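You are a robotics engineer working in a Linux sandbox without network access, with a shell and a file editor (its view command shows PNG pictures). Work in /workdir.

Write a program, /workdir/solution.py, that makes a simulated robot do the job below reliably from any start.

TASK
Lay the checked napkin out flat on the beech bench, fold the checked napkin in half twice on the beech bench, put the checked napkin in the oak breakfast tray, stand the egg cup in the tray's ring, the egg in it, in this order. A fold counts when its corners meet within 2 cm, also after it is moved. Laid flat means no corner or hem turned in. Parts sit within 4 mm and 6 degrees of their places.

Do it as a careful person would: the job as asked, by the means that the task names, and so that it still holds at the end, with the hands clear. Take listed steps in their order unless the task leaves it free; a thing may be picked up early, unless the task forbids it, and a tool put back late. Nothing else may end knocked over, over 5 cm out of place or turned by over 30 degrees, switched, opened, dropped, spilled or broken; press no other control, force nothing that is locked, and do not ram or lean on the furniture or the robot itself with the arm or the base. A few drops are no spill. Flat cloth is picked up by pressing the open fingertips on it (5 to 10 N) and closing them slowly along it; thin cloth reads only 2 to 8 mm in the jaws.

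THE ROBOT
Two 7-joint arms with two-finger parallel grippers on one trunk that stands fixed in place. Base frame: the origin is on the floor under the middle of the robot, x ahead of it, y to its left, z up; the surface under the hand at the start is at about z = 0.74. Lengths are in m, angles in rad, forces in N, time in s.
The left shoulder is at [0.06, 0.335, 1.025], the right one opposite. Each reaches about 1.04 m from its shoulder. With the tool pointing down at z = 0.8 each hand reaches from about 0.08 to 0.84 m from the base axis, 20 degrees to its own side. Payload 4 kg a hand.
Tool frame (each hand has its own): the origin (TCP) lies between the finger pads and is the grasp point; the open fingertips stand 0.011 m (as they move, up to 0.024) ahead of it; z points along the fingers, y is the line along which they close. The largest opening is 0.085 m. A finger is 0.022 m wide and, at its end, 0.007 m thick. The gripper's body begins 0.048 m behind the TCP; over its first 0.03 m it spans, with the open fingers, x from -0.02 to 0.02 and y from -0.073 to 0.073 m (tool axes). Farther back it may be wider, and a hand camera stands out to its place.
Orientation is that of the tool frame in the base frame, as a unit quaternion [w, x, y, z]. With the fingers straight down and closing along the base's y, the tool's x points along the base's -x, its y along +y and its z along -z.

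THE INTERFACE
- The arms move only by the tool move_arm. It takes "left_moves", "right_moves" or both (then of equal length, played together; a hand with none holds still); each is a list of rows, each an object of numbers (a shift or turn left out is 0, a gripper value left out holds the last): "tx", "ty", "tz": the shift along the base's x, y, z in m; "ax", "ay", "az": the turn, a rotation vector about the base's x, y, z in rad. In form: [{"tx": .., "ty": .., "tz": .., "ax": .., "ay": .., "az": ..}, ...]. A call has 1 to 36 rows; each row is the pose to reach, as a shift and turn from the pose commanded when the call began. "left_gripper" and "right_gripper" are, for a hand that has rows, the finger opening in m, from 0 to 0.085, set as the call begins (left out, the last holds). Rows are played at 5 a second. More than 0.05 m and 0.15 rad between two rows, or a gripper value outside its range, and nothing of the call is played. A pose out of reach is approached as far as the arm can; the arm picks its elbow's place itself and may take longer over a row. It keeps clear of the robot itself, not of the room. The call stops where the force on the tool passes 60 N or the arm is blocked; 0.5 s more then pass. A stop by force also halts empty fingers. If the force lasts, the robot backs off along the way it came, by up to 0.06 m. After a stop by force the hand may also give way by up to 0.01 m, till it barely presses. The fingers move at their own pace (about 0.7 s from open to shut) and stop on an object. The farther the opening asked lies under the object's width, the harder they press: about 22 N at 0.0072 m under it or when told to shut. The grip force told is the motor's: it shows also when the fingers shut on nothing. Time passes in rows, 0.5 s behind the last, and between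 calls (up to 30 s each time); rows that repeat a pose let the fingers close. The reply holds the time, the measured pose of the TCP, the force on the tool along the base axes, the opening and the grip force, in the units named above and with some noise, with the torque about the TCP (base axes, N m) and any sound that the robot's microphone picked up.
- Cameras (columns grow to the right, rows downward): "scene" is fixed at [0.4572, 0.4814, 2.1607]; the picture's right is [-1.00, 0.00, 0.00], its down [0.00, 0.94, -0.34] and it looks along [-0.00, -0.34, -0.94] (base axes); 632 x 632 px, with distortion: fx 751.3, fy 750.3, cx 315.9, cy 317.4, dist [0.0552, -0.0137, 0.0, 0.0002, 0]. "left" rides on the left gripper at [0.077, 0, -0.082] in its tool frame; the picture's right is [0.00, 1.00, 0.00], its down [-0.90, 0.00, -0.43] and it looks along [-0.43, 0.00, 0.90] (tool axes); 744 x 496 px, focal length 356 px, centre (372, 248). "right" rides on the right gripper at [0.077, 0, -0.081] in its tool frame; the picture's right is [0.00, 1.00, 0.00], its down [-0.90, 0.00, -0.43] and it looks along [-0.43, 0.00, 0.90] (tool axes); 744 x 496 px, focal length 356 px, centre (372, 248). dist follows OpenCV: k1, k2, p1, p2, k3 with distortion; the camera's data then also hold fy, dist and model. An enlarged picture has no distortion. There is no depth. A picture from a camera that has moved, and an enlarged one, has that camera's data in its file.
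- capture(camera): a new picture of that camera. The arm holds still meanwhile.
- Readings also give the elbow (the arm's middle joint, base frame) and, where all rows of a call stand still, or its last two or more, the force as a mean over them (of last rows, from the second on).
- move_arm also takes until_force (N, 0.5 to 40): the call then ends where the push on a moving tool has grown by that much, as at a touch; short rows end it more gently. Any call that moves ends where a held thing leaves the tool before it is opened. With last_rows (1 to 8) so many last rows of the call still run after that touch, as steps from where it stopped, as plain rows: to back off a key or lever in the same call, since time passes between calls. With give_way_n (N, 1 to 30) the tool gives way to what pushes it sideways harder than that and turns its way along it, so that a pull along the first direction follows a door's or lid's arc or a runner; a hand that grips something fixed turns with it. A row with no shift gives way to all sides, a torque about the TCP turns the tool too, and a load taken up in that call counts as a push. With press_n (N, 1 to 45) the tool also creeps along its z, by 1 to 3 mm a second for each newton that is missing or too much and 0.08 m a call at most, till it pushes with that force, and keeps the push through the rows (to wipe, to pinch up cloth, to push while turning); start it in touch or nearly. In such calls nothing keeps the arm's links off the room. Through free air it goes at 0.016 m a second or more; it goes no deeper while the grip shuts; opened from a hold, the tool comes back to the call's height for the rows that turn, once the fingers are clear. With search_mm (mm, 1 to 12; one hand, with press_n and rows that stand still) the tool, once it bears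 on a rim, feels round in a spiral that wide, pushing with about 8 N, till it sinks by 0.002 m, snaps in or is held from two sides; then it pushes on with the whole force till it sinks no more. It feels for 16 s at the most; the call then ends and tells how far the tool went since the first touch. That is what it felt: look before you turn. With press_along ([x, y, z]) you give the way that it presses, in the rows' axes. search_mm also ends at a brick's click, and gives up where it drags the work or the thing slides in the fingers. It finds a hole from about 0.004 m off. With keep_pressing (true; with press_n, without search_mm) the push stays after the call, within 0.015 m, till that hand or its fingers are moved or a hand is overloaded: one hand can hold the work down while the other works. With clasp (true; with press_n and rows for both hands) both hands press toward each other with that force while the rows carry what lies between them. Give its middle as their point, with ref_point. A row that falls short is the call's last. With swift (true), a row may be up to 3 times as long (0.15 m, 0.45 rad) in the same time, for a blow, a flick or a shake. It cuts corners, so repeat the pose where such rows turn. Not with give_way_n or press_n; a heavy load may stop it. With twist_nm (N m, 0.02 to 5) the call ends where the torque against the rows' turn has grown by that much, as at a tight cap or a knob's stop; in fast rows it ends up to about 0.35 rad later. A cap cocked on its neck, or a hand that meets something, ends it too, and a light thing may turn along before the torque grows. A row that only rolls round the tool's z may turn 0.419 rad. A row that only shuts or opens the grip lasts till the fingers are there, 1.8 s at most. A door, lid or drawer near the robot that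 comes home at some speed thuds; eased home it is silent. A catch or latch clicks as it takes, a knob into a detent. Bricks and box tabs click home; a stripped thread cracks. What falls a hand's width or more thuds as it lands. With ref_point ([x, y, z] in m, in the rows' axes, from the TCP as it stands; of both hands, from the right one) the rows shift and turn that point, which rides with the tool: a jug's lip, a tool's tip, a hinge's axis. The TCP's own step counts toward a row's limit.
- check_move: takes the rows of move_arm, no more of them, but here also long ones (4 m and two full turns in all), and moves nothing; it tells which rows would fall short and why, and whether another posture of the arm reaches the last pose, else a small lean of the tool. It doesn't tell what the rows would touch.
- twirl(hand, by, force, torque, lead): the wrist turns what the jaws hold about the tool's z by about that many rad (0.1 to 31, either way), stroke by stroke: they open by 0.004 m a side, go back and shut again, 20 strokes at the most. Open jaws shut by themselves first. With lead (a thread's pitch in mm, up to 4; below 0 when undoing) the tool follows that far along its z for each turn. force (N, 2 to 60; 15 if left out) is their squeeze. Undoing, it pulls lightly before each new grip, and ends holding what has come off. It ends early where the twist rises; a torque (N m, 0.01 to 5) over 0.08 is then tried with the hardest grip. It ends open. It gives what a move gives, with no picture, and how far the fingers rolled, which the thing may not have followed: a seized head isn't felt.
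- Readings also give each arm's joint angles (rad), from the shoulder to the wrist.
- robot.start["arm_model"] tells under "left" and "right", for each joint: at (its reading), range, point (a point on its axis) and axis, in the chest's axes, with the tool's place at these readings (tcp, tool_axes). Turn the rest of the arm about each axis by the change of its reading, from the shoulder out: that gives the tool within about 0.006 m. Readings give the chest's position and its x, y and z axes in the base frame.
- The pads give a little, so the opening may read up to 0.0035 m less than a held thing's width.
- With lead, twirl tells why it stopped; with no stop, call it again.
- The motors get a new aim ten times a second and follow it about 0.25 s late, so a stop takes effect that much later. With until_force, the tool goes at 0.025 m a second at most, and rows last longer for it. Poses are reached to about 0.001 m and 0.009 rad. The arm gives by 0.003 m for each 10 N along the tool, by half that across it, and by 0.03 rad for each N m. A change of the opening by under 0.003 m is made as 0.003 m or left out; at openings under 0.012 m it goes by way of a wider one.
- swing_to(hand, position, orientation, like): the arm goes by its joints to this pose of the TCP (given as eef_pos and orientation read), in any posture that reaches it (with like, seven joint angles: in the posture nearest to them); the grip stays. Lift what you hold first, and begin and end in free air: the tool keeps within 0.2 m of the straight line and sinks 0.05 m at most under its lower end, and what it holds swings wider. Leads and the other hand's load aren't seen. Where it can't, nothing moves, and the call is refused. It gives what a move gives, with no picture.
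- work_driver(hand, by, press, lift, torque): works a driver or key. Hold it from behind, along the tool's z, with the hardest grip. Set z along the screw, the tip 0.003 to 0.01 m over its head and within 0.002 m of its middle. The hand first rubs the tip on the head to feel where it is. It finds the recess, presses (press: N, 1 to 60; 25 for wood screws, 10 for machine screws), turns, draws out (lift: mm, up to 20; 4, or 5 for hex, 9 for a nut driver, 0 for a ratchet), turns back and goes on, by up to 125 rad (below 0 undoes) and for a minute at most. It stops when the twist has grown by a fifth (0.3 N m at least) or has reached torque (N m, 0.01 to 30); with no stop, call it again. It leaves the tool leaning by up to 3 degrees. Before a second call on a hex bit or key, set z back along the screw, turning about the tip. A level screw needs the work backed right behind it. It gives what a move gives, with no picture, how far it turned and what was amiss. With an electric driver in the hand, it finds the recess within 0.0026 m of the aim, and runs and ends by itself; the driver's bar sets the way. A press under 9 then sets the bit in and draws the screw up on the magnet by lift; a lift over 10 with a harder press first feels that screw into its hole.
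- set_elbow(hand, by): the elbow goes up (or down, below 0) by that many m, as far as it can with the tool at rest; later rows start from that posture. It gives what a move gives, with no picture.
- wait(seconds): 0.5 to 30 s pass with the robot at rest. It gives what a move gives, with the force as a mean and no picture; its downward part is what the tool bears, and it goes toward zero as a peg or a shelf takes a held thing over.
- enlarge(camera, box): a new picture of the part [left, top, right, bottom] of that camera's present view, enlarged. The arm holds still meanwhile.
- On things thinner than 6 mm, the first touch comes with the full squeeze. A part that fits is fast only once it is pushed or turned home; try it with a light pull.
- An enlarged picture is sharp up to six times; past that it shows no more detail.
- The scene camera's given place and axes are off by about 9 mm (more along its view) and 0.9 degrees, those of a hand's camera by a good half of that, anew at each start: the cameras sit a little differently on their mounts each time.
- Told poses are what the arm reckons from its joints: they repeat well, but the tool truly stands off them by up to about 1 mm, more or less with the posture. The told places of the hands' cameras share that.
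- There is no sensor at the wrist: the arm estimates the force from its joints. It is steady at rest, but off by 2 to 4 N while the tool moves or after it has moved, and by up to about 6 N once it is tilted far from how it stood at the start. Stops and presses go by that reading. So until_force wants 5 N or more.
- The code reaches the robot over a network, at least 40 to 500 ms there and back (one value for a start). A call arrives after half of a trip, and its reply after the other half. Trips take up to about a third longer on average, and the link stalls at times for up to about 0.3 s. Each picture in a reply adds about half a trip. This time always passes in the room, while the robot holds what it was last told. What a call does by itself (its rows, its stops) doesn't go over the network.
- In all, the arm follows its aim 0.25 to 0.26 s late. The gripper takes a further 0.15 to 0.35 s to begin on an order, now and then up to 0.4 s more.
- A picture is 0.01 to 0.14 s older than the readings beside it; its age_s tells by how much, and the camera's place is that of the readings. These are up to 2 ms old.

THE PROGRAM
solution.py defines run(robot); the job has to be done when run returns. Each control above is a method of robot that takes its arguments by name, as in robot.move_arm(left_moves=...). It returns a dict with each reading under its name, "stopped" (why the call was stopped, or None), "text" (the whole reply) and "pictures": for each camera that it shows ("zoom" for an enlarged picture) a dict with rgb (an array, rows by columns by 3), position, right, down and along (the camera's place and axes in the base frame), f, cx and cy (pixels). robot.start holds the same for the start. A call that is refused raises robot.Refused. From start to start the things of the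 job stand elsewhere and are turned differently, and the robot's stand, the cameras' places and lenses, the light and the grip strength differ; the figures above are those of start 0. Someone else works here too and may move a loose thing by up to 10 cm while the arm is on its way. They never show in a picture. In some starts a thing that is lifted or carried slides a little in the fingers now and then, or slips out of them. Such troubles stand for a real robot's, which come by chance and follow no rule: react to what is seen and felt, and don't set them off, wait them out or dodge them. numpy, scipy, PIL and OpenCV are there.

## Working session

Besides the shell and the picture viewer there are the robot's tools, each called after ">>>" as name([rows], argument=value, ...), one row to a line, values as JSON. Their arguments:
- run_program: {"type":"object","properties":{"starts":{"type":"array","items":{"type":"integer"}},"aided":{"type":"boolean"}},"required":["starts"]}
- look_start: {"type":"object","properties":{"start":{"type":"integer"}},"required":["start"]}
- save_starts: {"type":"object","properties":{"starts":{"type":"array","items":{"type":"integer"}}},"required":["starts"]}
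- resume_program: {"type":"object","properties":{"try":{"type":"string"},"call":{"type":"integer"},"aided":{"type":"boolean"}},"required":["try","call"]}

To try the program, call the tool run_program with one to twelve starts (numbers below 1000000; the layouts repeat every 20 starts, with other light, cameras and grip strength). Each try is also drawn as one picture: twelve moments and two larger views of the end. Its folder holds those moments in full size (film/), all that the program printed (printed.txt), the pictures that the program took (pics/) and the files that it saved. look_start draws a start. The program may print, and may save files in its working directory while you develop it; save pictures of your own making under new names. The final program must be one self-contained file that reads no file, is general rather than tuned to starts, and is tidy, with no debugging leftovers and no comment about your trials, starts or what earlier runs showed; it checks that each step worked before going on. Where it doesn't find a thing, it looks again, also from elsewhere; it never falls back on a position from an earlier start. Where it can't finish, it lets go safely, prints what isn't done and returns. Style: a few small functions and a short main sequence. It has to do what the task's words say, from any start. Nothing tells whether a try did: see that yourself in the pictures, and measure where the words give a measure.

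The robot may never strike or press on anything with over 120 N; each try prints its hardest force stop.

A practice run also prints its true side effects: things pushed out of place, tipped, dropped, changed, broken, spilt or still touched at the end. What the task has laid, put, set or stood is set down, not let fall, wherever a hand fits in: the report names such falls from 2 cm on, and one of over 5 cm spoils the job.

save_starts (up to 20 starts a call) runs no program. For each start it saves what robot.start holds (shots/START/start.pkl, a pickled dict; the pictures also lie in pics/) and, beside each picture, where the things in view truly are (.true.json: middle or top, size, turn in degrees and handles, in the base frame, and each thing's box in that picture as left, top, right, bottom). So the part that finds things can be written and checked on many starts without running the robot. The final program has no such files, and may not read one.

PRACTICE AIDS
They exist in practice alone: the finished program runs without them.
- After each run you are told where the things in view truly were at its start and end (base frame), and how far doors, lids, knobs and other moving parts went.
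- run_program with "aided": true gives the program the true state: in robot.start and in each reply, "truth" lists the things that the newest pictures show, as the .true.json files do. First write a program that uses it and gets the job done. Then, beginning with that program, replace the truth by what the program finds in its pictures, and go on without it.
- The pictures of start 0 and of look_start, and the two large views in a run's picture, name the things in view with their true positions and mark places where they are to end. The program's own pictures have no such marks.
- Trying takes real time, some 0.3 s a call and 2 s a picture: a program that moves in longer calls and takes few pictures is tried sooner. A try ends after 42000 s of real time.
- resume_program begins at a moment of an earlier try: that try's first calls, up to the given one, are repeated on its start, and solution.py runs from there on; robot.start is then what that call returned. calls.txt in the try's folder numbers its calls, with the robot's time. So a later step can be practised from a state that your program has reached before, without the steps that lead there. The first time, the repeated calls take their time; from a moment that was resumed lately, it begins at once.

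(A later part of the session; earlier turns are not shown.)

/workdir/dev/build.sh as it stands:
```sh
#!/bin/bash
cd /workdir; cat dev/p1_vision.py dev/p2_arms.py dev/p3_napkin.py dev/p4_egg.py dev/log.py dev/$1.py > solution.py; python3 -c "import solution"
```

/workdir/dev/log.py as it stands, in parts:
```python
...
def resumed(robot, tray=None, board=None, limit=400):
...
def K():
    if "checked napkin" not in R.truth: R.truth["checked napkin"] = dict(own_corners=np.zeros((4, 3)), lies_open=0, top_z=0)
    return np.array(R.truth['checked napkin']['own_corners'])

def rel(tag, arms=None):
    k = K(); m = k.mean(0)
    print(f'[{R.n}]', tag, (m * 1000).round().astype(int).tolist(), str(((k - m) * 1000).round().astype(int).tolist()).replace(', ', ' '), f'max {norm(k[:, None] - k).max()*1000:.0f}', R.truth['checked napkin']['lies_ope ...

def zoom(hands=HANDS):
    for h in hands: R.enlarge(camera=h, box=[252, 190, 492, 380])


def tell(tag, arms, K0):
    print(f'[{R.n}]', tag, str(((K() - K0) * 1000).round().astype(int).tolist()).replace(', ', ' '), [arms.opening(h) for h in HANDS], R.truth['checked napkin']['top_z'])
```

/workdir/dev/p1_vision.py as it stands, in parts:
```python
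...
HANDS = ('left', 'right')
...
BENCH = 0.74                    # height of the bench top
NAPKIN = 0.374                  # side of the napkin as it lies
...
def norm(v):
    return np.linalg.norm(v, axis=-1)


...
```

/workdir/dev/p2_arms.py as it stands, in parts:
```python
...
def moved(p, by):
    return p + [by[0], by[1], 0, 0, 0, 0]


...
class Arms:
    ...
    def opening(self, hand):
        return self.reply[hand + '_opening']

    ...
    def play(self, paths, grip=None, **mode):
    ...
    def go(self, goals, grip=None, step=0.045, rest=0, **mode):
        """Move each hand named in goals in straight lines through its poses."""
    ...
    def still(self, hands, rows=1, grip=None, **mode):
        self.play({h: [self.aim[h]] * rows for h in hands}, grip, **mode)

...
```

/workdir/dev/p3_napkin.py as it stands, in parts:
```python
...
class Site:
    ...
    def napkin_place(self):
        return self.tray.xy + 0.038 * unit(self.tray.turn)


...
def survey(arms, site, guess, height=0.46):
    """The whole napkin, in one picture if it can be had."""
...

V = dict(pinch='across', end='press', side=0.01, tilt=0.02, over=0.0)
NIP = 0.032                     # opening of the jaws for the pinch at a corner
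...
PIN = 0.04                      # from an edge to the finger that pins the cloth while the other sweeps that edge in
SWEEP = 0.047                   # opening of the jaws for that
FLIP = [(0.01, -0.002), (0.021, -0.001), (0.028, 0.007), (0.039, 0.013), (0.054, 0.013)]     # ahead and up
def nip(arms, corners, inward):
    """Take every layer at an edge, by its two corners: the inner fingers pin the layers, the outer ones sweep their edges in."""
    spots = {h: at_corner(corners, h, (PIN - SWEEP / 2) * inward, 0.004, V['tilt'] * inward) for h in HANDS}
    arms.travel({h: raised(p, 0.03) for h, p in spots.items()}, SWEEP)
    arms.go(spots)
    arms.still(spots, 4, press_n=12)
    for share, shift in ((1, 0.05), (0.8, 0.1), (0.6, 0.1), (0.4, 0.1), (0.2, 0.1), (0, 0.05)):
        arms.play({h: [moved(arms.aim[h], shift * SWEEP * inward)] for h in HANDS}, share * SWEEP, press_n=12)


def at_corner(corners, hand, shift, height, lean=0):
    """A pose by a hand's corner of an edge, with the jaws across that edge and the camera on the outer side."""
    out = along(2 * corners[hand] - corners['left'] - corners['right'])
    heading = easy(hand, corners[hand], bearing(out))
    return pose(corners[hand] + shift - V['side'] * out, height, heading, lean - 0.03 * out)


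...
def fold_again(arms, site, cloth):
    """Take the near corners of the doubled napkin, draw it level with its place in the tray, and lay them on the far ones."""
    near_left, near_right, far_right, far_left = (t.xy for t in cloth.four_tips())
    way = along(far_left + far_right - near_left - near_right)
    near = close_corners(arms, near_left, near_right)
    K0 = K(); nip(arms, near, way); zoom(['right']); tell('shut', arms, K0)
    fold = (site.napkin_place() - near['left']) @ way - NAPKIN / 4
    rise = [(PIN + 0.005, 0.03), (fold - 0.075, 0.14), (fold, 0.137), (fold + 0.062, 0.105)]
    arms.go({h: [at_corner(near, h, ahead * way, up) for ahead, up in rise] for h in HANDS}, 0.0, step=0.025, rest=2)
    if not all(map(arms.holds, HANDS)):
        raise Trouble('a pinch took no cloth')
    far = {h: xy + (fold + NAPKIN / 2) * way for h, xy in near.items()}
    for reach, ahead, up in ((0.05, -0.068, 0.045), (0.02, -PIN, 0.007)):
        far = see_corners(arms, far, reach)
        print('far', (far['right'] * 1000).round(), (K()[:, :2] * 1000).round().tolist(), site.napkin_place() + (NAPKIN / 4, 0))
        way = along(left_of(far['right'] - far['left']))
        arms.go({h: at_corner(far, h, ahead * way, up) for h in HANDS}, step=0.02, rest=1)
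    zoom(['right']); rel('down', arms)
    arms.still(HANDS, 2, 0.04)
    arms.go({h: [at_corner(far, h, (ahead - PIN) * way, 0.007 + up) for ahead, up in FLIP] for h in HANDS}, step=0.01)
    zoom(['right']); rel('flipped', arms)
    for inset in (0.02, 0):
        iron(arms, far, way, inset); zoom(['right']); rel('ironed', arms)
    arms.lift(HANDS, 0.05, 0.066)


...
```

```bash
cd /workdir; cp dev/p3_napkin.py dev/p3_v3.py; python3 - <<'E'
import re
s=open('dev/p3_napkin.py').read()
s=s.replace("""    arms.still(spots, 4, press_n=12)
    for share, shift in ((1, 0.05), (0.8, 0.1), (0.6, 0.1), (0.4, 0.1), (0.2, 0.1), (0, 0.05)):
        arms.play({h: [moved(arms.aim[h], shift * SWEEP * inward)] for h in HANDS}, share * SWEEP, press_n=12)""",
"""    arms.still(spots, 4, press_n=V['force'])
    for share, shift in ((1, 0.05), (0.8, 0.1), (0.6, 0.1), (0.4, 0.1), (0.2, 0.1), (0, 0.05)):
        arms.play({h: [moved(arms.aim[h], shift * SWEEP * inward)] for h in HANDS}, share * SWEEP, press_n=V['force'])""")
s=s.replace("side=0.01, tilt=0.02, over=0.0)","side=0.01, tilt=0.02, over=0.0, force=12)")
s=s.replace("""        print('far', (far['right'] * 1000).round(), (K()[:, :2] * 1000).round().tolist(), site.napkin_place() + (NAPKIN / 4, 0))
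""","")
s=s.replace("""    arms.still(HANDS, 2, 0.04)
    arms.go({h: [at_corner(far, h, (ahead - PIN) * way, 0.007 + up) for ahead, up in FLIP] for h in HANDS}, step=0.01)
    zoom(['right']); rel('flipped', arms)
""","""    for opening in (0.013, 0.026, 0.039, 0.052):
        arms.go({h: at_corner(far, h, (-PIN - opening / 2 + 0.003) * way, 0.007) for h in HANDS}, opening)
    zoom(['right']); rel('opened', arms)
    arms.go({h: [at_corner(far, h, (ahead - PIN + 0.006) * way, 0.007 + up) for ahead, up in FLIP] for h in HANDS}, step=0.01)
    zoom(['right']); rel('flipped', arms)
""")
open('dev/p3_napkin.py','w').write(s)
l=open('dev/log.py').read()
l=l.replace("""    print(f'[{R.n}]', tag, (m * 1000).round().astype(int).tolist(), str(((k - m) * 1000).round().astype(int).tolist()).replace(', ', ' '), f'max {norm(k[:, None] - k).max()*1000:.0f}', R.truth['checked napkin']['lies_open'], R.truth['checked napkin']['top_z'], [arms.opening(h) for h in HANDS] if arms else '')""",
"""    print(f'[{R.n}]', tag, mm(k - np.r_[m[:2], BENCH]), f'max {norm(k[:, None] - k).max()*1000:.0f}', 'top', mm(R.truth['checked napkin']['top_z'] - BENCH), mm(m[:2]) if not arms else '')

def mm(v): return str((np.array(v) * 1000).round().astype(int).tolist()).replace(', ', ' ').replace('] [', '|').replace('[[', '[').replace(']]', ']')""")
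l=l.replace("""str(((K() - K0) * 1000).round().astype(int).tolist()).replace(', ', ' '), [arms.opening(h) for h in HANDS], R.truth['checked napkin']['top_z'])""","mm(K() - K0), [arms.opening(h) for h in HANDS])")
open('dev/log.py','w').write(l)
E
cat > dev/x13.py <<'E'

SITES = {100: ((0.5, 0.323, 0.007), (0.404, -0.342, 0)), 89: ((0.455, 0.277, 0.007), (0.342, -0.404, -0.04)), 114: ((0.398, 0.372, 0), (0.302, -0.287, -0.14))}
def run(robot):
    import os
    arms, site = resumed(robot, *SITES.get(int(os.getcwd().split('start')[-1]), ()))
    V.update(tilt=0.035, force=16)
    cloth = survey(arms, site, site.middle + (0, 0.03), 0.36); rel('fold 1')
    fold_again(arms, site, cloth)
    cloth = survey(arms, site, np.array([site.napkin_place()[0], site.y + 0.03]), 0.24); rel('fold 2')
E
dev/build.sh x13
```

```text
(no output)
```

>>> resume_program(try="065_start100", call=116, aided=true)

```text
start 100: the program ran to its end; ended at 323 s after 56 calls; force stops 0; side effects: none; picture: runs/076_start100/film.png
truly, at the start (base frame, m): checked napkin middle [0.657, -0.38, 0.758], its own corners [[0.707, -0.352, 0.74], [0.75, -0.432, 0.742], [0.629, -0.442, 0.74], [0.566, -0.248, 0.741]], 27% lying open; beech bench top [0.685, 0.14, 0.74], turned -90.0 degrees; oak breakfast tray top [0.543, 0.32, 0.746], turned -90.0 degrees; egg cup middle [0.405, -0.386, 0.771], turned 0.0 degrees; boiled egg middle [0.405, -0.296, 0.777], turned 0.0 degrees; egg board middle [0.405, -0.341, 0.752], turned 0.0 degrees; oak breakfast tray middle [0.505, 0.32, 0.751], turned -90.0 degrees
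truly, at the end (base frame, m): checked napkin middle [0.562, 0.017, 0.743], its own corners [[0.624, -0.082, 0.742], [0.594, -0.077, 0.743], [0.656, -0.072, 0.741], [0.651, -0.079, 0.741]], 26% lying open; beech bench top [0.685, 0.14, 0.74], turned -90.0 degrees; oak breakfast tray top [0.543, 0.32, 0.746], turned -90.0 degrees; egg cup middle [0.405, -0.386, 0.771], turned 0.0 degrees; boiled egg middle [0.405, -0.296, 0.777], turned 0.0 degrees; oak breakfast tray middle [0.505, 0.32, 0.751], turned -90.0 degrees; egg board middle [0.405, -0.341, 0.752], turned 0.0 degrees
[5] t=261 seen 0.50 [5] fold 1 [-191 -1 3|-186 0 1|191 4 1|187 -4 1] max 382 top 13 [517 -72]
[18] shut [40 3 23|34 6 1|-2 1 0|-2 1 0] [0.0029, 0.0024]
[26] down [-18 3 36|-19 0 9|21 2 1|16 -5 1] max 52 top 38 
[31] opened [-12 -5 20|-42 3 6|30 4 1|24 -3 1] max 72 top 33 
[33] flipped [-8 -5 1|-36 1 4|24 5 1|19 -2 1] max 60 top 23 
[43] ironed [-8 -5 2|-39 1 5|26 6 1|22 -2 1] max 65 top 26 
[53] ironed [-8 -6 1|-39 2 3|27 6 1|22 -2 1] max 66 top 20 
[56] t=323 seen 0.26 [56] fold 2 [-7 -5 2|-37 1 3|25 6 1|20 -2 1] max 62 top 21 [631 -78]
```

>>> resume_program(try="065_start114", call=77, aided=true)

```text
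start 114: the program ran to its end; ended at 256 s after 56 calls; force stops 0; side effects: none; picture: runs/077_start114/film.png
truly, at the start (base frame, m): checked napkin middle [0.579, -0.349, 0.758], its own corners [[0.608, -0.276, 0.745], [0.68, -0.346, 0.743], [0.608, -0.473, 0.741], [0.411, -0.302, 0.741]], 30% lying open; beech bench top [0.585, 0.19, 0.74], turned -90.0 degrees; oak breakfast tray top [0.443, 0.37, 0.746], turned -90.0 degrees; egg cup middle [0.299, -0.333, 0.771], turned -8.0 degrees; boiled egg middle [0.312, -0.244, 0.777], turned -8.0 degrees; egg board middle [0.305, -0.288, 0.752], turned -8.0 degrees; oak breakfast tray middle [0.405, 0.37, 0.751], turned -90.0 degrees
truly, at the end (base frame, m): checked napkin middle [0.467, 0.062, 0.743], its own corners [[0.556, -0.028, 0.743], [0.532, -0.034, 0.753], [0.556, -0.023, 0.741], [0.559, -0.027, 0.743]], 26% lying open; beech bench top [0.585, 0.19, 0.74], turned -90.0 degrees; oak breakfast tray top [0.443, 0.37, 0.746], turned -90.0 degrees; egg cup middle [0.299, -0.333, 0.771], turned -8.0 degrees; boiled egg middle [0.312, -0.244, 0.777], turned -8.0 degrees; egg board middle [0.305, -0.288, 0.752], turned -8.0 degrees; oak breakfast tray middle [0.405, 0.37, 0.751], turned -90.0 degrees
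[5] t=190 seen 0.51 [5] fold 1 [-185 -2 2|-190 -2 1|186 3 1|188 0 3] max 378 top 14 [510 -22]
[18] shut [34 3 11|39 4 0|-2 -1 1|-2 -2 0] [0.008, 0.0075]
[26] down [-23 2 24|-23 -6 5|22 3 1|24 0 3] max 52 top 24 
[31] opened [-25 -1 31|-37 -3 16|30 4 1|33 1 2] max 71 top 31 
[33] flipped [5 0 13|-29 -4 25|11 4 1|14 1 3] max 49 top 25 
[43] ironed [7 0 2|-21 -7 16|6 5 1|9 1 2] max 34 top 21 
[53] ironed [6 -1 2|-20 -5 14|5 4 1|8 0 2] max 31 top 20 
[56] t=256 seen 0.26 [56] fold 2 [5 0 3|-19 -6 13|5 5 1|8 1 3] max 30 top 20 [551 -28]
```

```bash
cd /workdir; ls runs/076_start100/pics runs/077_start114/pics; cat dev/m.py; python3 dev/m.py /tmp/a.png 5 0.42 $(ls runs/076_start100/pics/*zoom*.png runs/077_start114/pics/*zoom*.png | grep -v true) 2>&1 | tail -3
```

```text
runs/076_start100/pics:
148_right.json
148_right.png
150_left.json
150_left.png
151_right.json
151_right.png
153_right.json
153_right.png
155_left.json
155_left.png
156_right.json
156_right.png
167_zoom.json
167_zoom.png
169_left.json
169_left.png
170_right.json
170_right.png
172_left.json
172_left.png
173_right.json
173_right.png
175_zoom.json
175_zoom.png
181_zoom.json
181_zoom.png
183_zoom.json
183_zoom.png
194_zoom.json
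194_zoom.png
204_zoom.json
204_zoom.png
208_right.json
208_right.png

runs/077_start114/pics:
103_left.json
103_left.png
105_left.json
105_left.png
106_right.json
106_right.png
109_left.json
109_left.png
111_left.json
111_left.png
112_right.json
112_right.png
123_zoom.json
123_zoom.png
126_left.json
126_left.png
127_right.json
127_right.png
129_left.json
129_left.png
130_right.json
130_right.png
132_zoom.json
132_zoom.png
137_zoom.json
137_zoom.png
140_zoom.json
140_zoom.png
151_zoom.json
151_zoom.png
161_zoom.json
161_zoom.png
165_left.json
165_left.png
import sys
from PIL import Image, ImageDraw
out=sys.argv[1]; cols=int(sys.argv[2]); sc=float(sys.argv[3]); fs=sys.argv[4:]
ims=[Image.open(f).convert('RGB') for f in fs]
w=max(i.width for i in ims); h=max(i.height for i in ims)
W=Image.new('RGB',(w*cols,h*((len(ims)+cols-1)//cols)))
for k,(i,f) in enumerate(zip(ims,fs)):
    ImageDraw.Draw(i).text((4,2),'/'.join(f.split('/')[-3:]).replace('/pics',''),fill=(255,255,0),font_size=int(14/sc))
    W.paste(i,((k%cols)*w,(k//cols)*h))
W.resize((int(W.width*sc),int(W.height*sc)),Image.LANCZOS).save(out)
```

View /tmp/a.png

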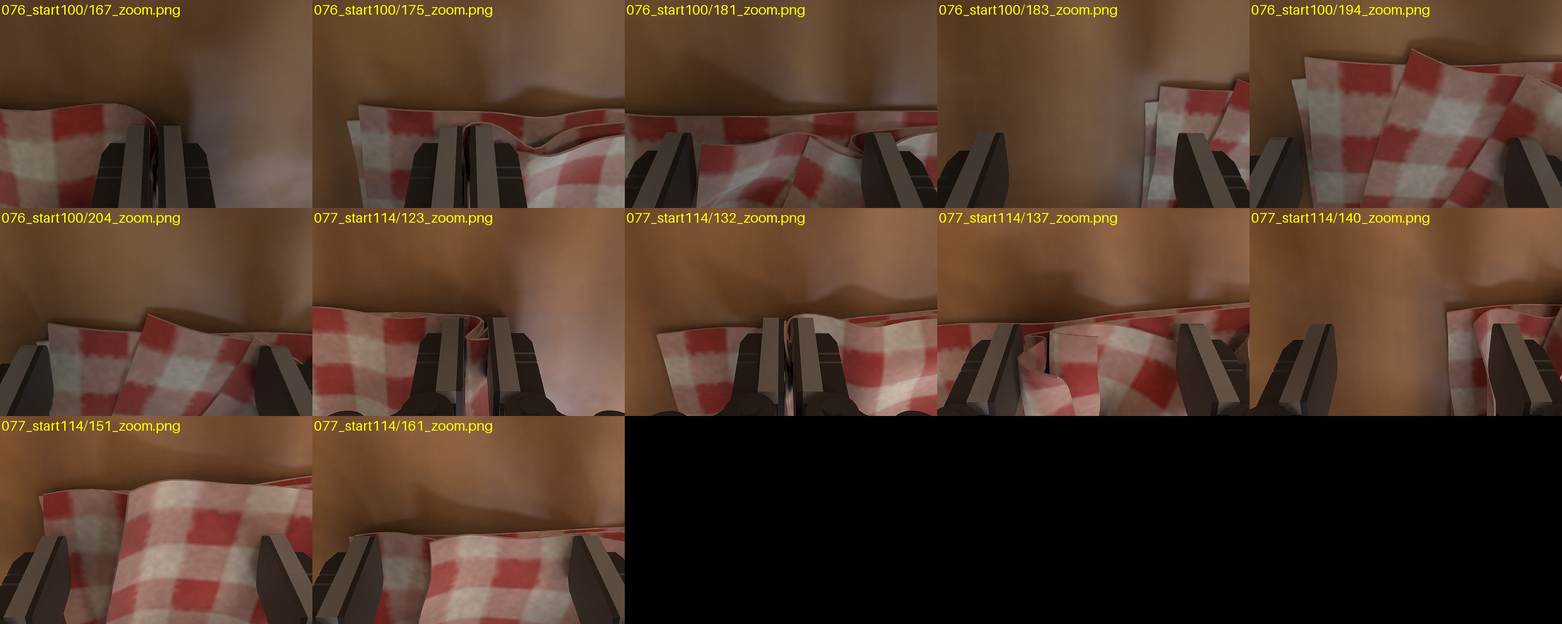

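```bash
cd /workdir; for r in runs/06[6-9]* runs/070*; do echo == $r; cut -c1-200 $r/printed.txt | head -14; ls $r/pics/*zoom*.png 2>/dev/null | wc -l; done; ls runs | sed 's/_start.*//' | uniq -c | awk '{printf "%s:%s ", $2, $1}'; grep -h "fold" runs/065_*/printed.txt | cut -c1-230 | head -30
```

```text
== runs/066_start114
site [(0.398, 0.372, 0.0), (0.302, -0.287, -0.14)]
[9] t=163 seen 0.99 m0.73 [380 373 376 372] h0.70 | 1.0 [366 372 374 376] 0.75 
[25] t=199 seen 0.50 
[25] start [359, 31, 742] [[0 -187 -1] [-2 191 1] [0 186 0] [1 -190 -1]] max 381 0.51 0.746 
   bare 0.5 edge -0.0 
variant 0.003 0.05 6
   bare 0.7 edge 4.7 [35] by 0.008 [[2 2] [2 -4] [1 -3] [1 2]] [0.0428, 0.0853] 0.75
   bare 0.5 edge 13.7 [37] by 0.016 [[8 4] [9 -6] [8 -5] [7 4]] [0.0335, 0.0853] 0.754
   bare 0.7 edge 9.5 [43] back [[9 0] [10 -1] [9 0] [8 0]] [0.05, 0.0853] 0.747
variant -0.035 0.04 6
   bare 2.3 edge 18.6 [48] by 0.008 [[10 4] [10 -7] [10 -5] [8 5]] [0.032, 0.0853] 0.752
   bare 1.7 edge 24.4 [50] by 0.016 [[10 8] [10 -9] [10 -7] [9 8]] [0.022, 0.0853] 0.757
   bare 0.2 edge 13.6 [56] back [[11 0] [12 -2] [11 -1] [10 1]] [0.04, 0.0853] 0.747
variant -0.035 0.055 9
6
== runs/067_start114
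[4] start [359, 31, 742] [[0 -187 -1] [-2 191 1] [0 186 0] [1 -190 -1]] max 381 0.51 0.746 
trial 0.068 0.016 0.026
[12] gathered [[-3 11] [3 -7] [3 -6] [-3 10]] [0.0215, 0.052] 0.757
  [14] ['lift', 'go'] stopped in row 1 (right hand): the held thing left the tool; the comma []
Traceback (most recent call last):
  File "solution.py", line 1172, in run
    arms.lift(['right'], 0.008); arms.still(['right'], 2, narrow); arms.go({'right': spots['right']}); arms.still(HANDS, 3, press_n=9)
    ~~~~~~~~~^^^^^^^^^^^^^^^^^^
  File "solution.py", line 495, in lift
    self.go({h: raised(self.aim[h], by) for h in hands}, grip, step)
1
== runs/068_start114
[4] start [359, 31, 742] [[0 -187 -1] [-2 191 1] [0 186 0] [1 -190 -1]] max 381 0.51 0.746 
trial 0.068 0.016 0.026
[12] gathered [[-1 10] [1 -7] [1 -5] [-1 10]] [0.0235, 0.052] 0.756
[17] narrow [[-5 17] [-10 -23] [-9 -19] [-4 14]] [0.0235, 0.0255] 0.76
[20] shut [[-3 23] [-8 -31] [-7 -26] [0 17]] [0.0045, 0.0047] 0.761
[21] up [[-2 23] [-19 -43] [-18 -38] [0 18]] [0.0045, 0.0027] 0.784
[27] undone [[-3 18] [-15 -20] [-15 -15] [-1 13]] [0.0435, 0.0428] 0.761
[29] t=250 seen 0.48 [29] start [350, 30, 742] [[6 -168 2] [-8 172 1] [-6 172 -1] [9 -176 -1]] max 348 0.48 0.761 
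trial 0.039 0 0
[39] shut [[7 0] [6 -9] [6 -10] [9 -1]] [0.0045, 0.0115] 0.76
[40] up [[9 1] [0 -13] [2 -11] [10 0]] [0.0045, 0.0115] 0.784
[46] undone [[9 -1] [-2 0] [-1 2] [11 -1]] [0.0432, 0.0432] 0.76
[48] t=286 seen 0.47 [48] start [355, 30, 742] [[10 -169 1] [-15 172 1] [-12 174 0] [15 -177 -1]] max 352 0.48 0.76 
trial 0.068 0.024 0.02
7
== runs/069_start114
trial 2 0.035 0.041 0.05 12
   pressed [(0.7632, [-0.22, 0.03, -0.1], [-1.3, -1.1, 11.5])]
[14] shut [[-1 3 0] [13 -35 13] [5 -27 -2] [0 2 0]] [0.0848, 0.0025] 0.768
[16] up [[-1 3 1] [13 -59 44] [7 -45 28] [0 2 0]] [0.0848, 0.0025] 0.799
  [18] MOVED oak breakfast tray [0.405, 0.37, 0.751] [0.407, 0.393, 0.751] 0
[20] back [[-4 9 0] [7 -2 6] [-3 1 -1] [-4 7 0]] [0.0848, 0.0705] 0.754
trial 3 0.035 0.041 0.02 12
   pressed [(0.763, [0.06, 0.02, -0.06], [0.4, -0.4, 12.3])]
[30] shut [[0 26 12] [-4 -2 0] [-2 -1 0] [1 31 0]] [0.0848, 0.0067] 0.757
[32] up [[6 50 51] [-4 -2 0] [-2 -1 0] [0 55 34]] [0.0848, 0.0035] 0.792
[36] back [[0 -10 12] [-13 -17 2] [-9 -12 0] [-1 -5 0]] [0.0848, 0.0707] 0.757
trial 2 0.072 0.068 0 9
   pressed [(0.7586, [-0.3, 0.15, 0.02], [0.1, -0.4, 8.2])]
[46] shut [[-4 3 -3] [-4 -58 -11] [0 -64 2] [-3 -2 0]] [0.0848, 0.0115] 0.769
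16
== runs/070_start114
-0.05 -0.04 z -1.79 lean [-0.027 -0.004] [-0.07, -0.35, -0.05] [2.3, -2.3, 13.1] 0.0428
-0.05 0 z -0.6 lean [-0.006  0.003] [-0.15, -0.52, -0.03] [1.8, -1.4, 12.8] 0.036
-0.05 0.04 z -1.2 lean [0.018 0.002] [-0.25, 0.41, -0.01] [-1.2, -1.4, 11.5] 0.0428
0 0 z -1.2 lean [0.017 0.   ] [-0.21, -0.05, -0.1] [0.4, -1.5, 12.1] 0.0428
0 0.03 z -0.79 lean [0.025 0.   ] [-0.19, 0.31, -0.01] [0.4, -0.5, 10.5] 0.0425
0 0.06 z -0.37 lean [0.048 0.001] [0.03, 0.16, -0.04] [-1.7, -2.5, 11.5] 0.0425
0 0.09 z 0.8 lean [0.092 0.002] [-0.33, 0.33, -0.13] [-3.3, -1.5, 11.8] 0.0425
   pressed [(0.7637, [-0.18, 0.38, 0.08], [-2.3, -2.3, 13.0])]
[31] shut [[-5 13 0] [-7 -15 0] [-8 -17 -1] [-5 10 0]] [0.0413, 0.0025] 0.762
[40] up [[14 13 1] [9 -18 0] [7 -20 -1] [13 12 0]] [0.004, 0.0025] 0.79
[43] drape [333, -85, 821] [[-3 -26 9] [-2 26 -2] [5 18 0] [0 -17 -8]] max 53 0.09 0.981 [0.004, 0.0025]
[46] down [330, 29, 742] [[10 -23 0] [-13 25 -1] [-7 26 0] [10 -28 -1]] max 58 0.27 0.771 
[50] fold 2 [329, 29, 742] [[11 -21 0] [-14 24 -1] [-7 24 0] [11 -27 -1]] max 57 0.27 0.773 
7
002:1 003:3 004:6 005:6 006:8 007:1 008:1 009:1 010:1 011:1 012:1 013:1 014:1 015:1 016:1 017:1 018:1 019:1 020:1 021:1 022:1 023:1 024:1 025:1 026:1 027:12 028:1 029:1 030:1 031:1 032:1 033:1 034:1 035:12 036:1 037:1 038:1 039:1 040:1 041:1 042:1 043:1 044:1 045:1 046:1 047:1 048:1 049:1 050:1 051:1 052:1 053:1 054:1 055:1 056:1 057:1 058:1 059:1 060:1 061:1 062:8 063:12 064:12 065:12 066:1 067:1 068:1 069:1 070:1 071:1 072:1 073:1 074:1 075:1 076:1 077:1 
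```

```bash
cd /workdir; grep -H "fold 2\|fold2" runs/0[0-6]*/printed.txt | sed 's/runs.//; s/.printed.txt//' | cut -c1-210 | tail -30; cat runs/068_start114/printed.txt | cut -c1-160 | tail -12;  cat runs/069_start114/printed.txt | cut -c1-160 | tail -12
```

```text
009_start0:fold2 [[362, 158, 741], [333, 147, 752], [358, 183, 741], [488, 26, 746]] 0.28 0.773
010_start0:fold2 [[347, 168, 747], [385, 153, 743], [389, 143, 756], [330, 118, 746]] 0.23 0.763
011_start0:fold2 [[416, -40, 741], [480, -32, 741], [463, -106, 747], [424, -67, 741]] 0.27 0.788
013_start14:fold2 [[463, 157, 743], [523, 60, 742], [504, 240, 741], [330, 126, 748]] 0.31 0.776
014_start14:fold2 [[505, 108, 741], [484, 107, 743], [533, 117, 741], [546, 98, 741]] 0.27 0.766
015_start14:fold2 [[363, -34, 743], [339, -25, 742], [343, -31, 741], [351, -28, 741]] 0.26 0.764
016_start14:fold2 [[393, -57, 743], [357, -11, 741], [391, -53, 742], [402, -57, 741]] 0.27 0.764
028_start14:[33] t=188.4 fold 2 [423, 40, 745] [[-42, -21, 4], [-65, 47, 4], [27, 46, -4], [80, -71, -4]] max 187 0.3 0.789 
029_start14:[31] t=185.3 fold 2 [402, 29, 745] [[-35, 2, 2], [-54, 48, -4], [39, -33, 1], [50, -18, 2]] max 123 0.26 0.792 
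030_start14:[30] t=179.9 fold 2 [402, 58, 745] [[-33, -42, 5], [-49, 30, -1], [50, 50, -3], [32, -37, 0]] max 125 0.29 0.793 
031_start14:[40] t=187.1 fold 2 [355, 26, 746] [[10, -8, 6], [-16, 20, -1], [-17, 8, -2], [23, -20, -5]] max 57 0.28 0.757 
036_start14:[27] fold 2 [355, 32, 746] [[-10 4 5] [-5 22 2] [7 -12 -5] [8 -14 -1]] max 37 0.26 0.774 
037_start14:[31] fold 2 [346, 32, 744] [[-13 4 7] [6 25 -4] [5 -15 -3] [0 -14 1]] max 40 0.27 0.769 
043_start14:[25] fold 2 [416, 3, 744] [[-63 18 6] [-41 29 -2] [32 -15 -3] [72 -33 0]] max 144 0.3 0.774 
046_start14:[27] fold 2 [408, 24, 745] [[-40 -5 4] [-45 13 4] [70 26 -4] [16 -34 -4]] max 117 0.27 0.775 
047_start14:[26] fold 2 [375, 32, 747] [[-29 -10 2] [-46 40 2] [21 -6 -6] [54 -24 4]] max 119 0.26 0.784 
048_start14:[26] fold 2 [327, 57, 746] [[9 -34 3] [-19 33 1] [-19 26 0] [30 -25 -6]] max 76 0.28 0.772 
049_start14:[28] fold 2 [355, 22, 746] [[-9 3 4] [-5 22 2] [8 -13 -6] [7 -13 -2]] max 38 0.26 0.773 
050_start14:[28] fold 2 [361, 23, 748] [[-10 3 9] [-2 24 1] [5 -13 -7] [6 -15 -2]] max 40 0.26 0.77 
051_start14:[28] fold 2 [397, 23, 749] [[-59 9 0] [-48 41 -6] [59 -11 -8] [49 -38 15]] max 127 0.28 0.771 
052_start14:[43] fold 2 [345, 19, 747] [[1 -8 4] [-5 23 2] [4 -5 -6] [1 -11 -1]] max 35 0.26 0.767 
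053_start14:[43] fold 2 [416, 9, 744] [[-57 -1 6] [-47 18 -2] [50 32 -3] [54 -48 -3]] max 121 0.28 0.78 
054_start14:[34] fold 2 [357, 12, 745] [[1 -1 8] [8 9 -4] [-4 -3 -4] [-4 -4 2]] max 19 0.26 0.762 
055_start14:[35] fold 2 [392, -14, 746] [[-37 23 7] [-32 29 1] [11 -19 -5] [59 -34 -5]] max 112 0.31 0.77 
056_start14:[35] fold 2 [415, 5, 744] [[-66 6 6] [-44 15 -1] [31 41 -2] [79 -62 -3]] max 160 0.31 0.775 
057_start14:[31] fold 2 [401, -7, 746] [[-51 16 5] [-51 32 2] [66 -21 -5] [37 -28 -3]] max 129 0.28 0.773 
058_start14:[24] fold 2 [408, -1, 746] [[-57 8 5] [-57 26 2] [79 7 -5] [36 -42 -4]] max 138 0.29 0.769 
059_start14:[36] fold 2 [407, -6, 745] [[-50 14 7] [-41 17 1] [31 6 -4] [60 -36 -4]] max 121 0.29 0.772 
061_start14:[45] fold 2 [370, 16, 748] [[10 -10 5] [-6 24 0] [-3 -8 -5] [-2 -8 2]] max 37 0.26 0.758 
Traceback (most recent call last):
  File "solution.py", line 1166, in run
    spots = middle_spots(arms, site, cloth, {'left': (fr, fl), 'right': (nl, nr)})
  File "solution.py", line 857, in middle_spots
    xy = edge_near(view, spots[hand][:2], inward)
  File "solution.py", line 839, in edge_near
    raise Trouble('an edge is not where it was')
<run_path>.Trouble: an edge is not where it was
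[32] up [[6 50 51] [-4 -2 0] [-2 -1 0] [0 55 34]] [0.0848, 0.0035] 0.792
[36] back [[0 -10 12] [-13 -17 2] [-9 -12 0] [-1 -5 0]] [0.0848, 0.0707] 0.757
trial 2 0.072 0.068 0 9
   pressed [(0.7586, [-0.3, 0.15, 0.02], [0.1, -0.4, 8.2])]
[46] shut [[-4 3 -3] [-4 -58 -11] [0 -64 2] [-3 -2 0]] [0.0848, 0.0115] 0.769
[48] up [[-4 3 -3] [4 -73 19] [-7 -70 21] [-3 -2 0]] [0.0848, 0.0112] 0.798
[52] back [[-14 22 -4] [2 -13 6] [-5 -3 5] [-12 16 0]] [0.0848, 0.07] 0.776
trial 3 0.054 0.05 0 9
   pressed [(0.7623, [0.16, -0.02, 0.02], [-0.4, -0.2, 9.3])]
[62] shut [[-2 44 -9] [0 1 1] [0 1 0] [3 32 0]] [0.0848, 0.0067] 0.776
[64] up [[-2 68 26] [0 0 2] [0 1 0] [14 48 11]] [0.0848, 0.0027] 0.795
[68] back [[-6 25 -8] [0 -1 2] [-1 4 -1] [5 16 0]] [0.0848, 0.0707] 0.771
```

```bash
cd /workdir; python3 dev/m.py /tmp/a.png 5 0.42 $(ls runs/068_start114/pics/*zoom*.png runs/070_start114/pics/*zoom*.png | grep -v true) 2>&1 | tail -3
```

```text
(no output)
```

View /tmp/a.png

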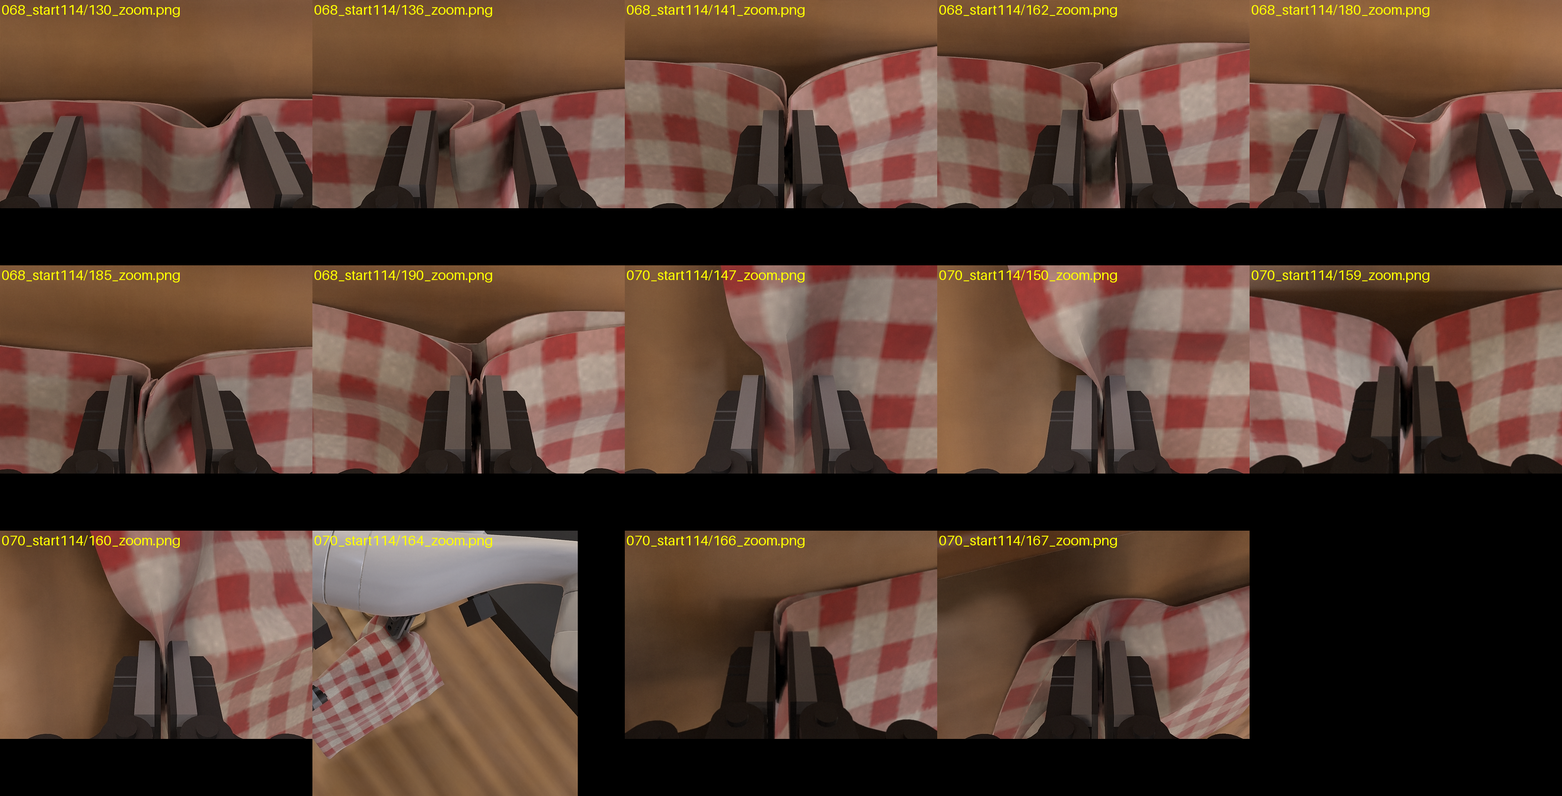

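```bash
cd /workdir; for r in 052 054 061 036 049; do echo == $r; cut -c1-150 runs/${r}_start14/printed.txt | tail -9; done; ls runs/061_start14 runs/061_start14/pics | head -50 | tr '\n' ' '; grep -ln "peel" dev/*.py
```

```text
== 052
variant 0 0.004 0.039 0.2 0.011
pinch 1 [[18 -2] [15 -3] [-25 1] [-22 0]] [0.0021, 0.0021]
[22] t=152 seen 0.50 [58 90 50 60] [383 190 374 192] [74 98 59 88] | true 0.51 [8 369 6 377] top 0.749
[22] fold 1 [364, 28, 743] [[-2 -186 6] [0 184 -2] [1 190 -2] [0 -188 -2]] max 377 0.51 0.749 
0.013 [[-3 15] [1 -12] [2 -12] [-3 15]] [0.0123, 0.0129]
0.0 [[-3 20] [1 -17] [1 -16] [-4 21]] [0.0046, 0.0049]
up [[-4 23] [-3 -20] [-3 -19] [-4 24]] [0.0046, 0.0028]
[38] drape [350, -95, 777] [[0 -16 -2] [-4 16 15] [3 6 -8] [2 -6 -7]] max 36 0.06 0.961 [0.0046, 0.0028]
[43] fold 2 [345, 19, 747] [[1 -8 4] [-5 23 2] [4 -5 -6] [1 -11 -1]] max 35 0.26 0.767 
== 054
before [[0 0] [0 0] [0 0] [0 0]] [0.0395, 0.0392]
dragged [[2 4] [2 -3] [2 -3] [2 4]] [0.0395, 0.0392]
pinned [[2 5] [4 -4] [3 -3] [2 5]] [0.0395, 0.0395]
left at O [[2 5] [4 -4] [3 -3] [2 5]] [0.0395, 0.0399]
0.013 [[5 16] [6 -15] [5 -14] [5 16]] [0.0129, 0.0129]
0.0 [[6 21] [8 -17] [7 -16] [7 20]] [0.0032, 0.0049]
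up [[7 23] [3 -21] [2 -20] [6 22]] [0.0021, 0.0032]
[29] drape [357, -96, 774] [[4 -11 0] [8 6 7] [-7 6 -3] [-5 1 -3]] max 20 0.08 0.964 [0.0021, 0.0032]
[34] fold 2 [357, 12, 745] [[1 -1 8] [8 9 -4] [-4 -3 -4] [-4 -4 2]] max 19 0.26 0.762 
== 061
variant 0 (0.06, 0.045, 0.015, 0.01, -0.03)
peeled [[6 32] [9 -27] [6 -2] [8 5]] [(0.0021, 12.2), (0.0851, 0.1)] 0.794
lower [[-3 48] [0 -42] [-6 -16] [-4 20]] [(0.0021, 11.7), (0.0024, 6.0)] 0.794
back [[-4 46] [-6 -41] [-13 -17] [-3 20]] [(0.0388, 0.1), (0.0024, 5.9)] 0.777
up [[6 47] [5 -45] [1 -21] [10 23]] [(0.0035, 4.3), (0.0024, 5.9)] 0.796
[40] drape [369, -101, 779] [[7 -12 -3] [-1 10 17] [-4 6 -8] [-1 -5 -6]] max 31 0.07 0.973 [0.0035, 0.0024]
[45] fold 2 [370, 16, 748] [[10 -10 5] [-6 24 0] [-3 -8 -5] [-2 -8 2]] max 37 0.26 0.758 
== 036
variant 0
pressed [[-2 21] [2 -19] [1 -19] [-2 21]] [(0.0325, 0.7648), (0.0336, 0.7656)]
unloaded [[-1 21] [1 -19] [0 -19] [-1 21]] [(0.0315, 0.7652), (0.0325, 0.7664)]
0.016 [[3 25] [1 -25] [1 -19] [4 24]] [(0.015, 0.7658), (0.0161, 0.767)]
0.0 [[3 31] [0 -31] [3 -20] [8 25]] [(0.0059, 0.7659), (0.0028, 0.7675)]
up [[1 39] [0 -39] [4 -26] [7 31]] [(0.0059, 0.7954), (0.0028, 0.797)]
[27] fold 2 [355, 32, 746] [[-10 4 5] [-5 22 2] [7 -12 -5] [8 -14 -1]] max 37 0.26 0.774 
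== 049
0.072 0.03 0.016
0.036 [[-1 21] [3 -16] [3 -15] [-1 21]] [0.0353, 0.0367]
0.018 [[0 27] [3 -26] [5 -21] [1 26]] [0.0164, 0.0185]
0.0 [[-1 36] [4 -32] [7 -22] [5 28]] [0.0028, 0.0032]
up [[3 38] [1 -36] [6 -24] [8 30]] [0.0028, 0.0032]
[21] drape [357, -90, 783] [[-10 -13 7] [-7 17 16] [8 -1 -13] [8 -3 -11]] max 37 0.06 0.976 [0.0028, 0.0032]
[23] drape [355, 22, 747] [[-9 3 4] [-5 22 2] [8 -13 -6] [7 -13 -1]] max 38 0.24 0.774 [0.0028, 0.0032]
[26] drape [355, 22, 746] [[-9 3 4] [-5 22 2] [8 -13 -6] [7 -13 -2]] max 38 0.26 0.773 [0.0399, 0.0399]
[28] fold 2 [355, 22, 746] [[-9 3 4] [-5 22 2] [8 -13 -6] [7 -13 -2]] max 38 0.26 0.773 
runs/061_start14: calls.txt film.png log.txt printed.txt solution.py dev/x7.pyls: cannot access 'runs/061_start14/pics': No such file or directory
```

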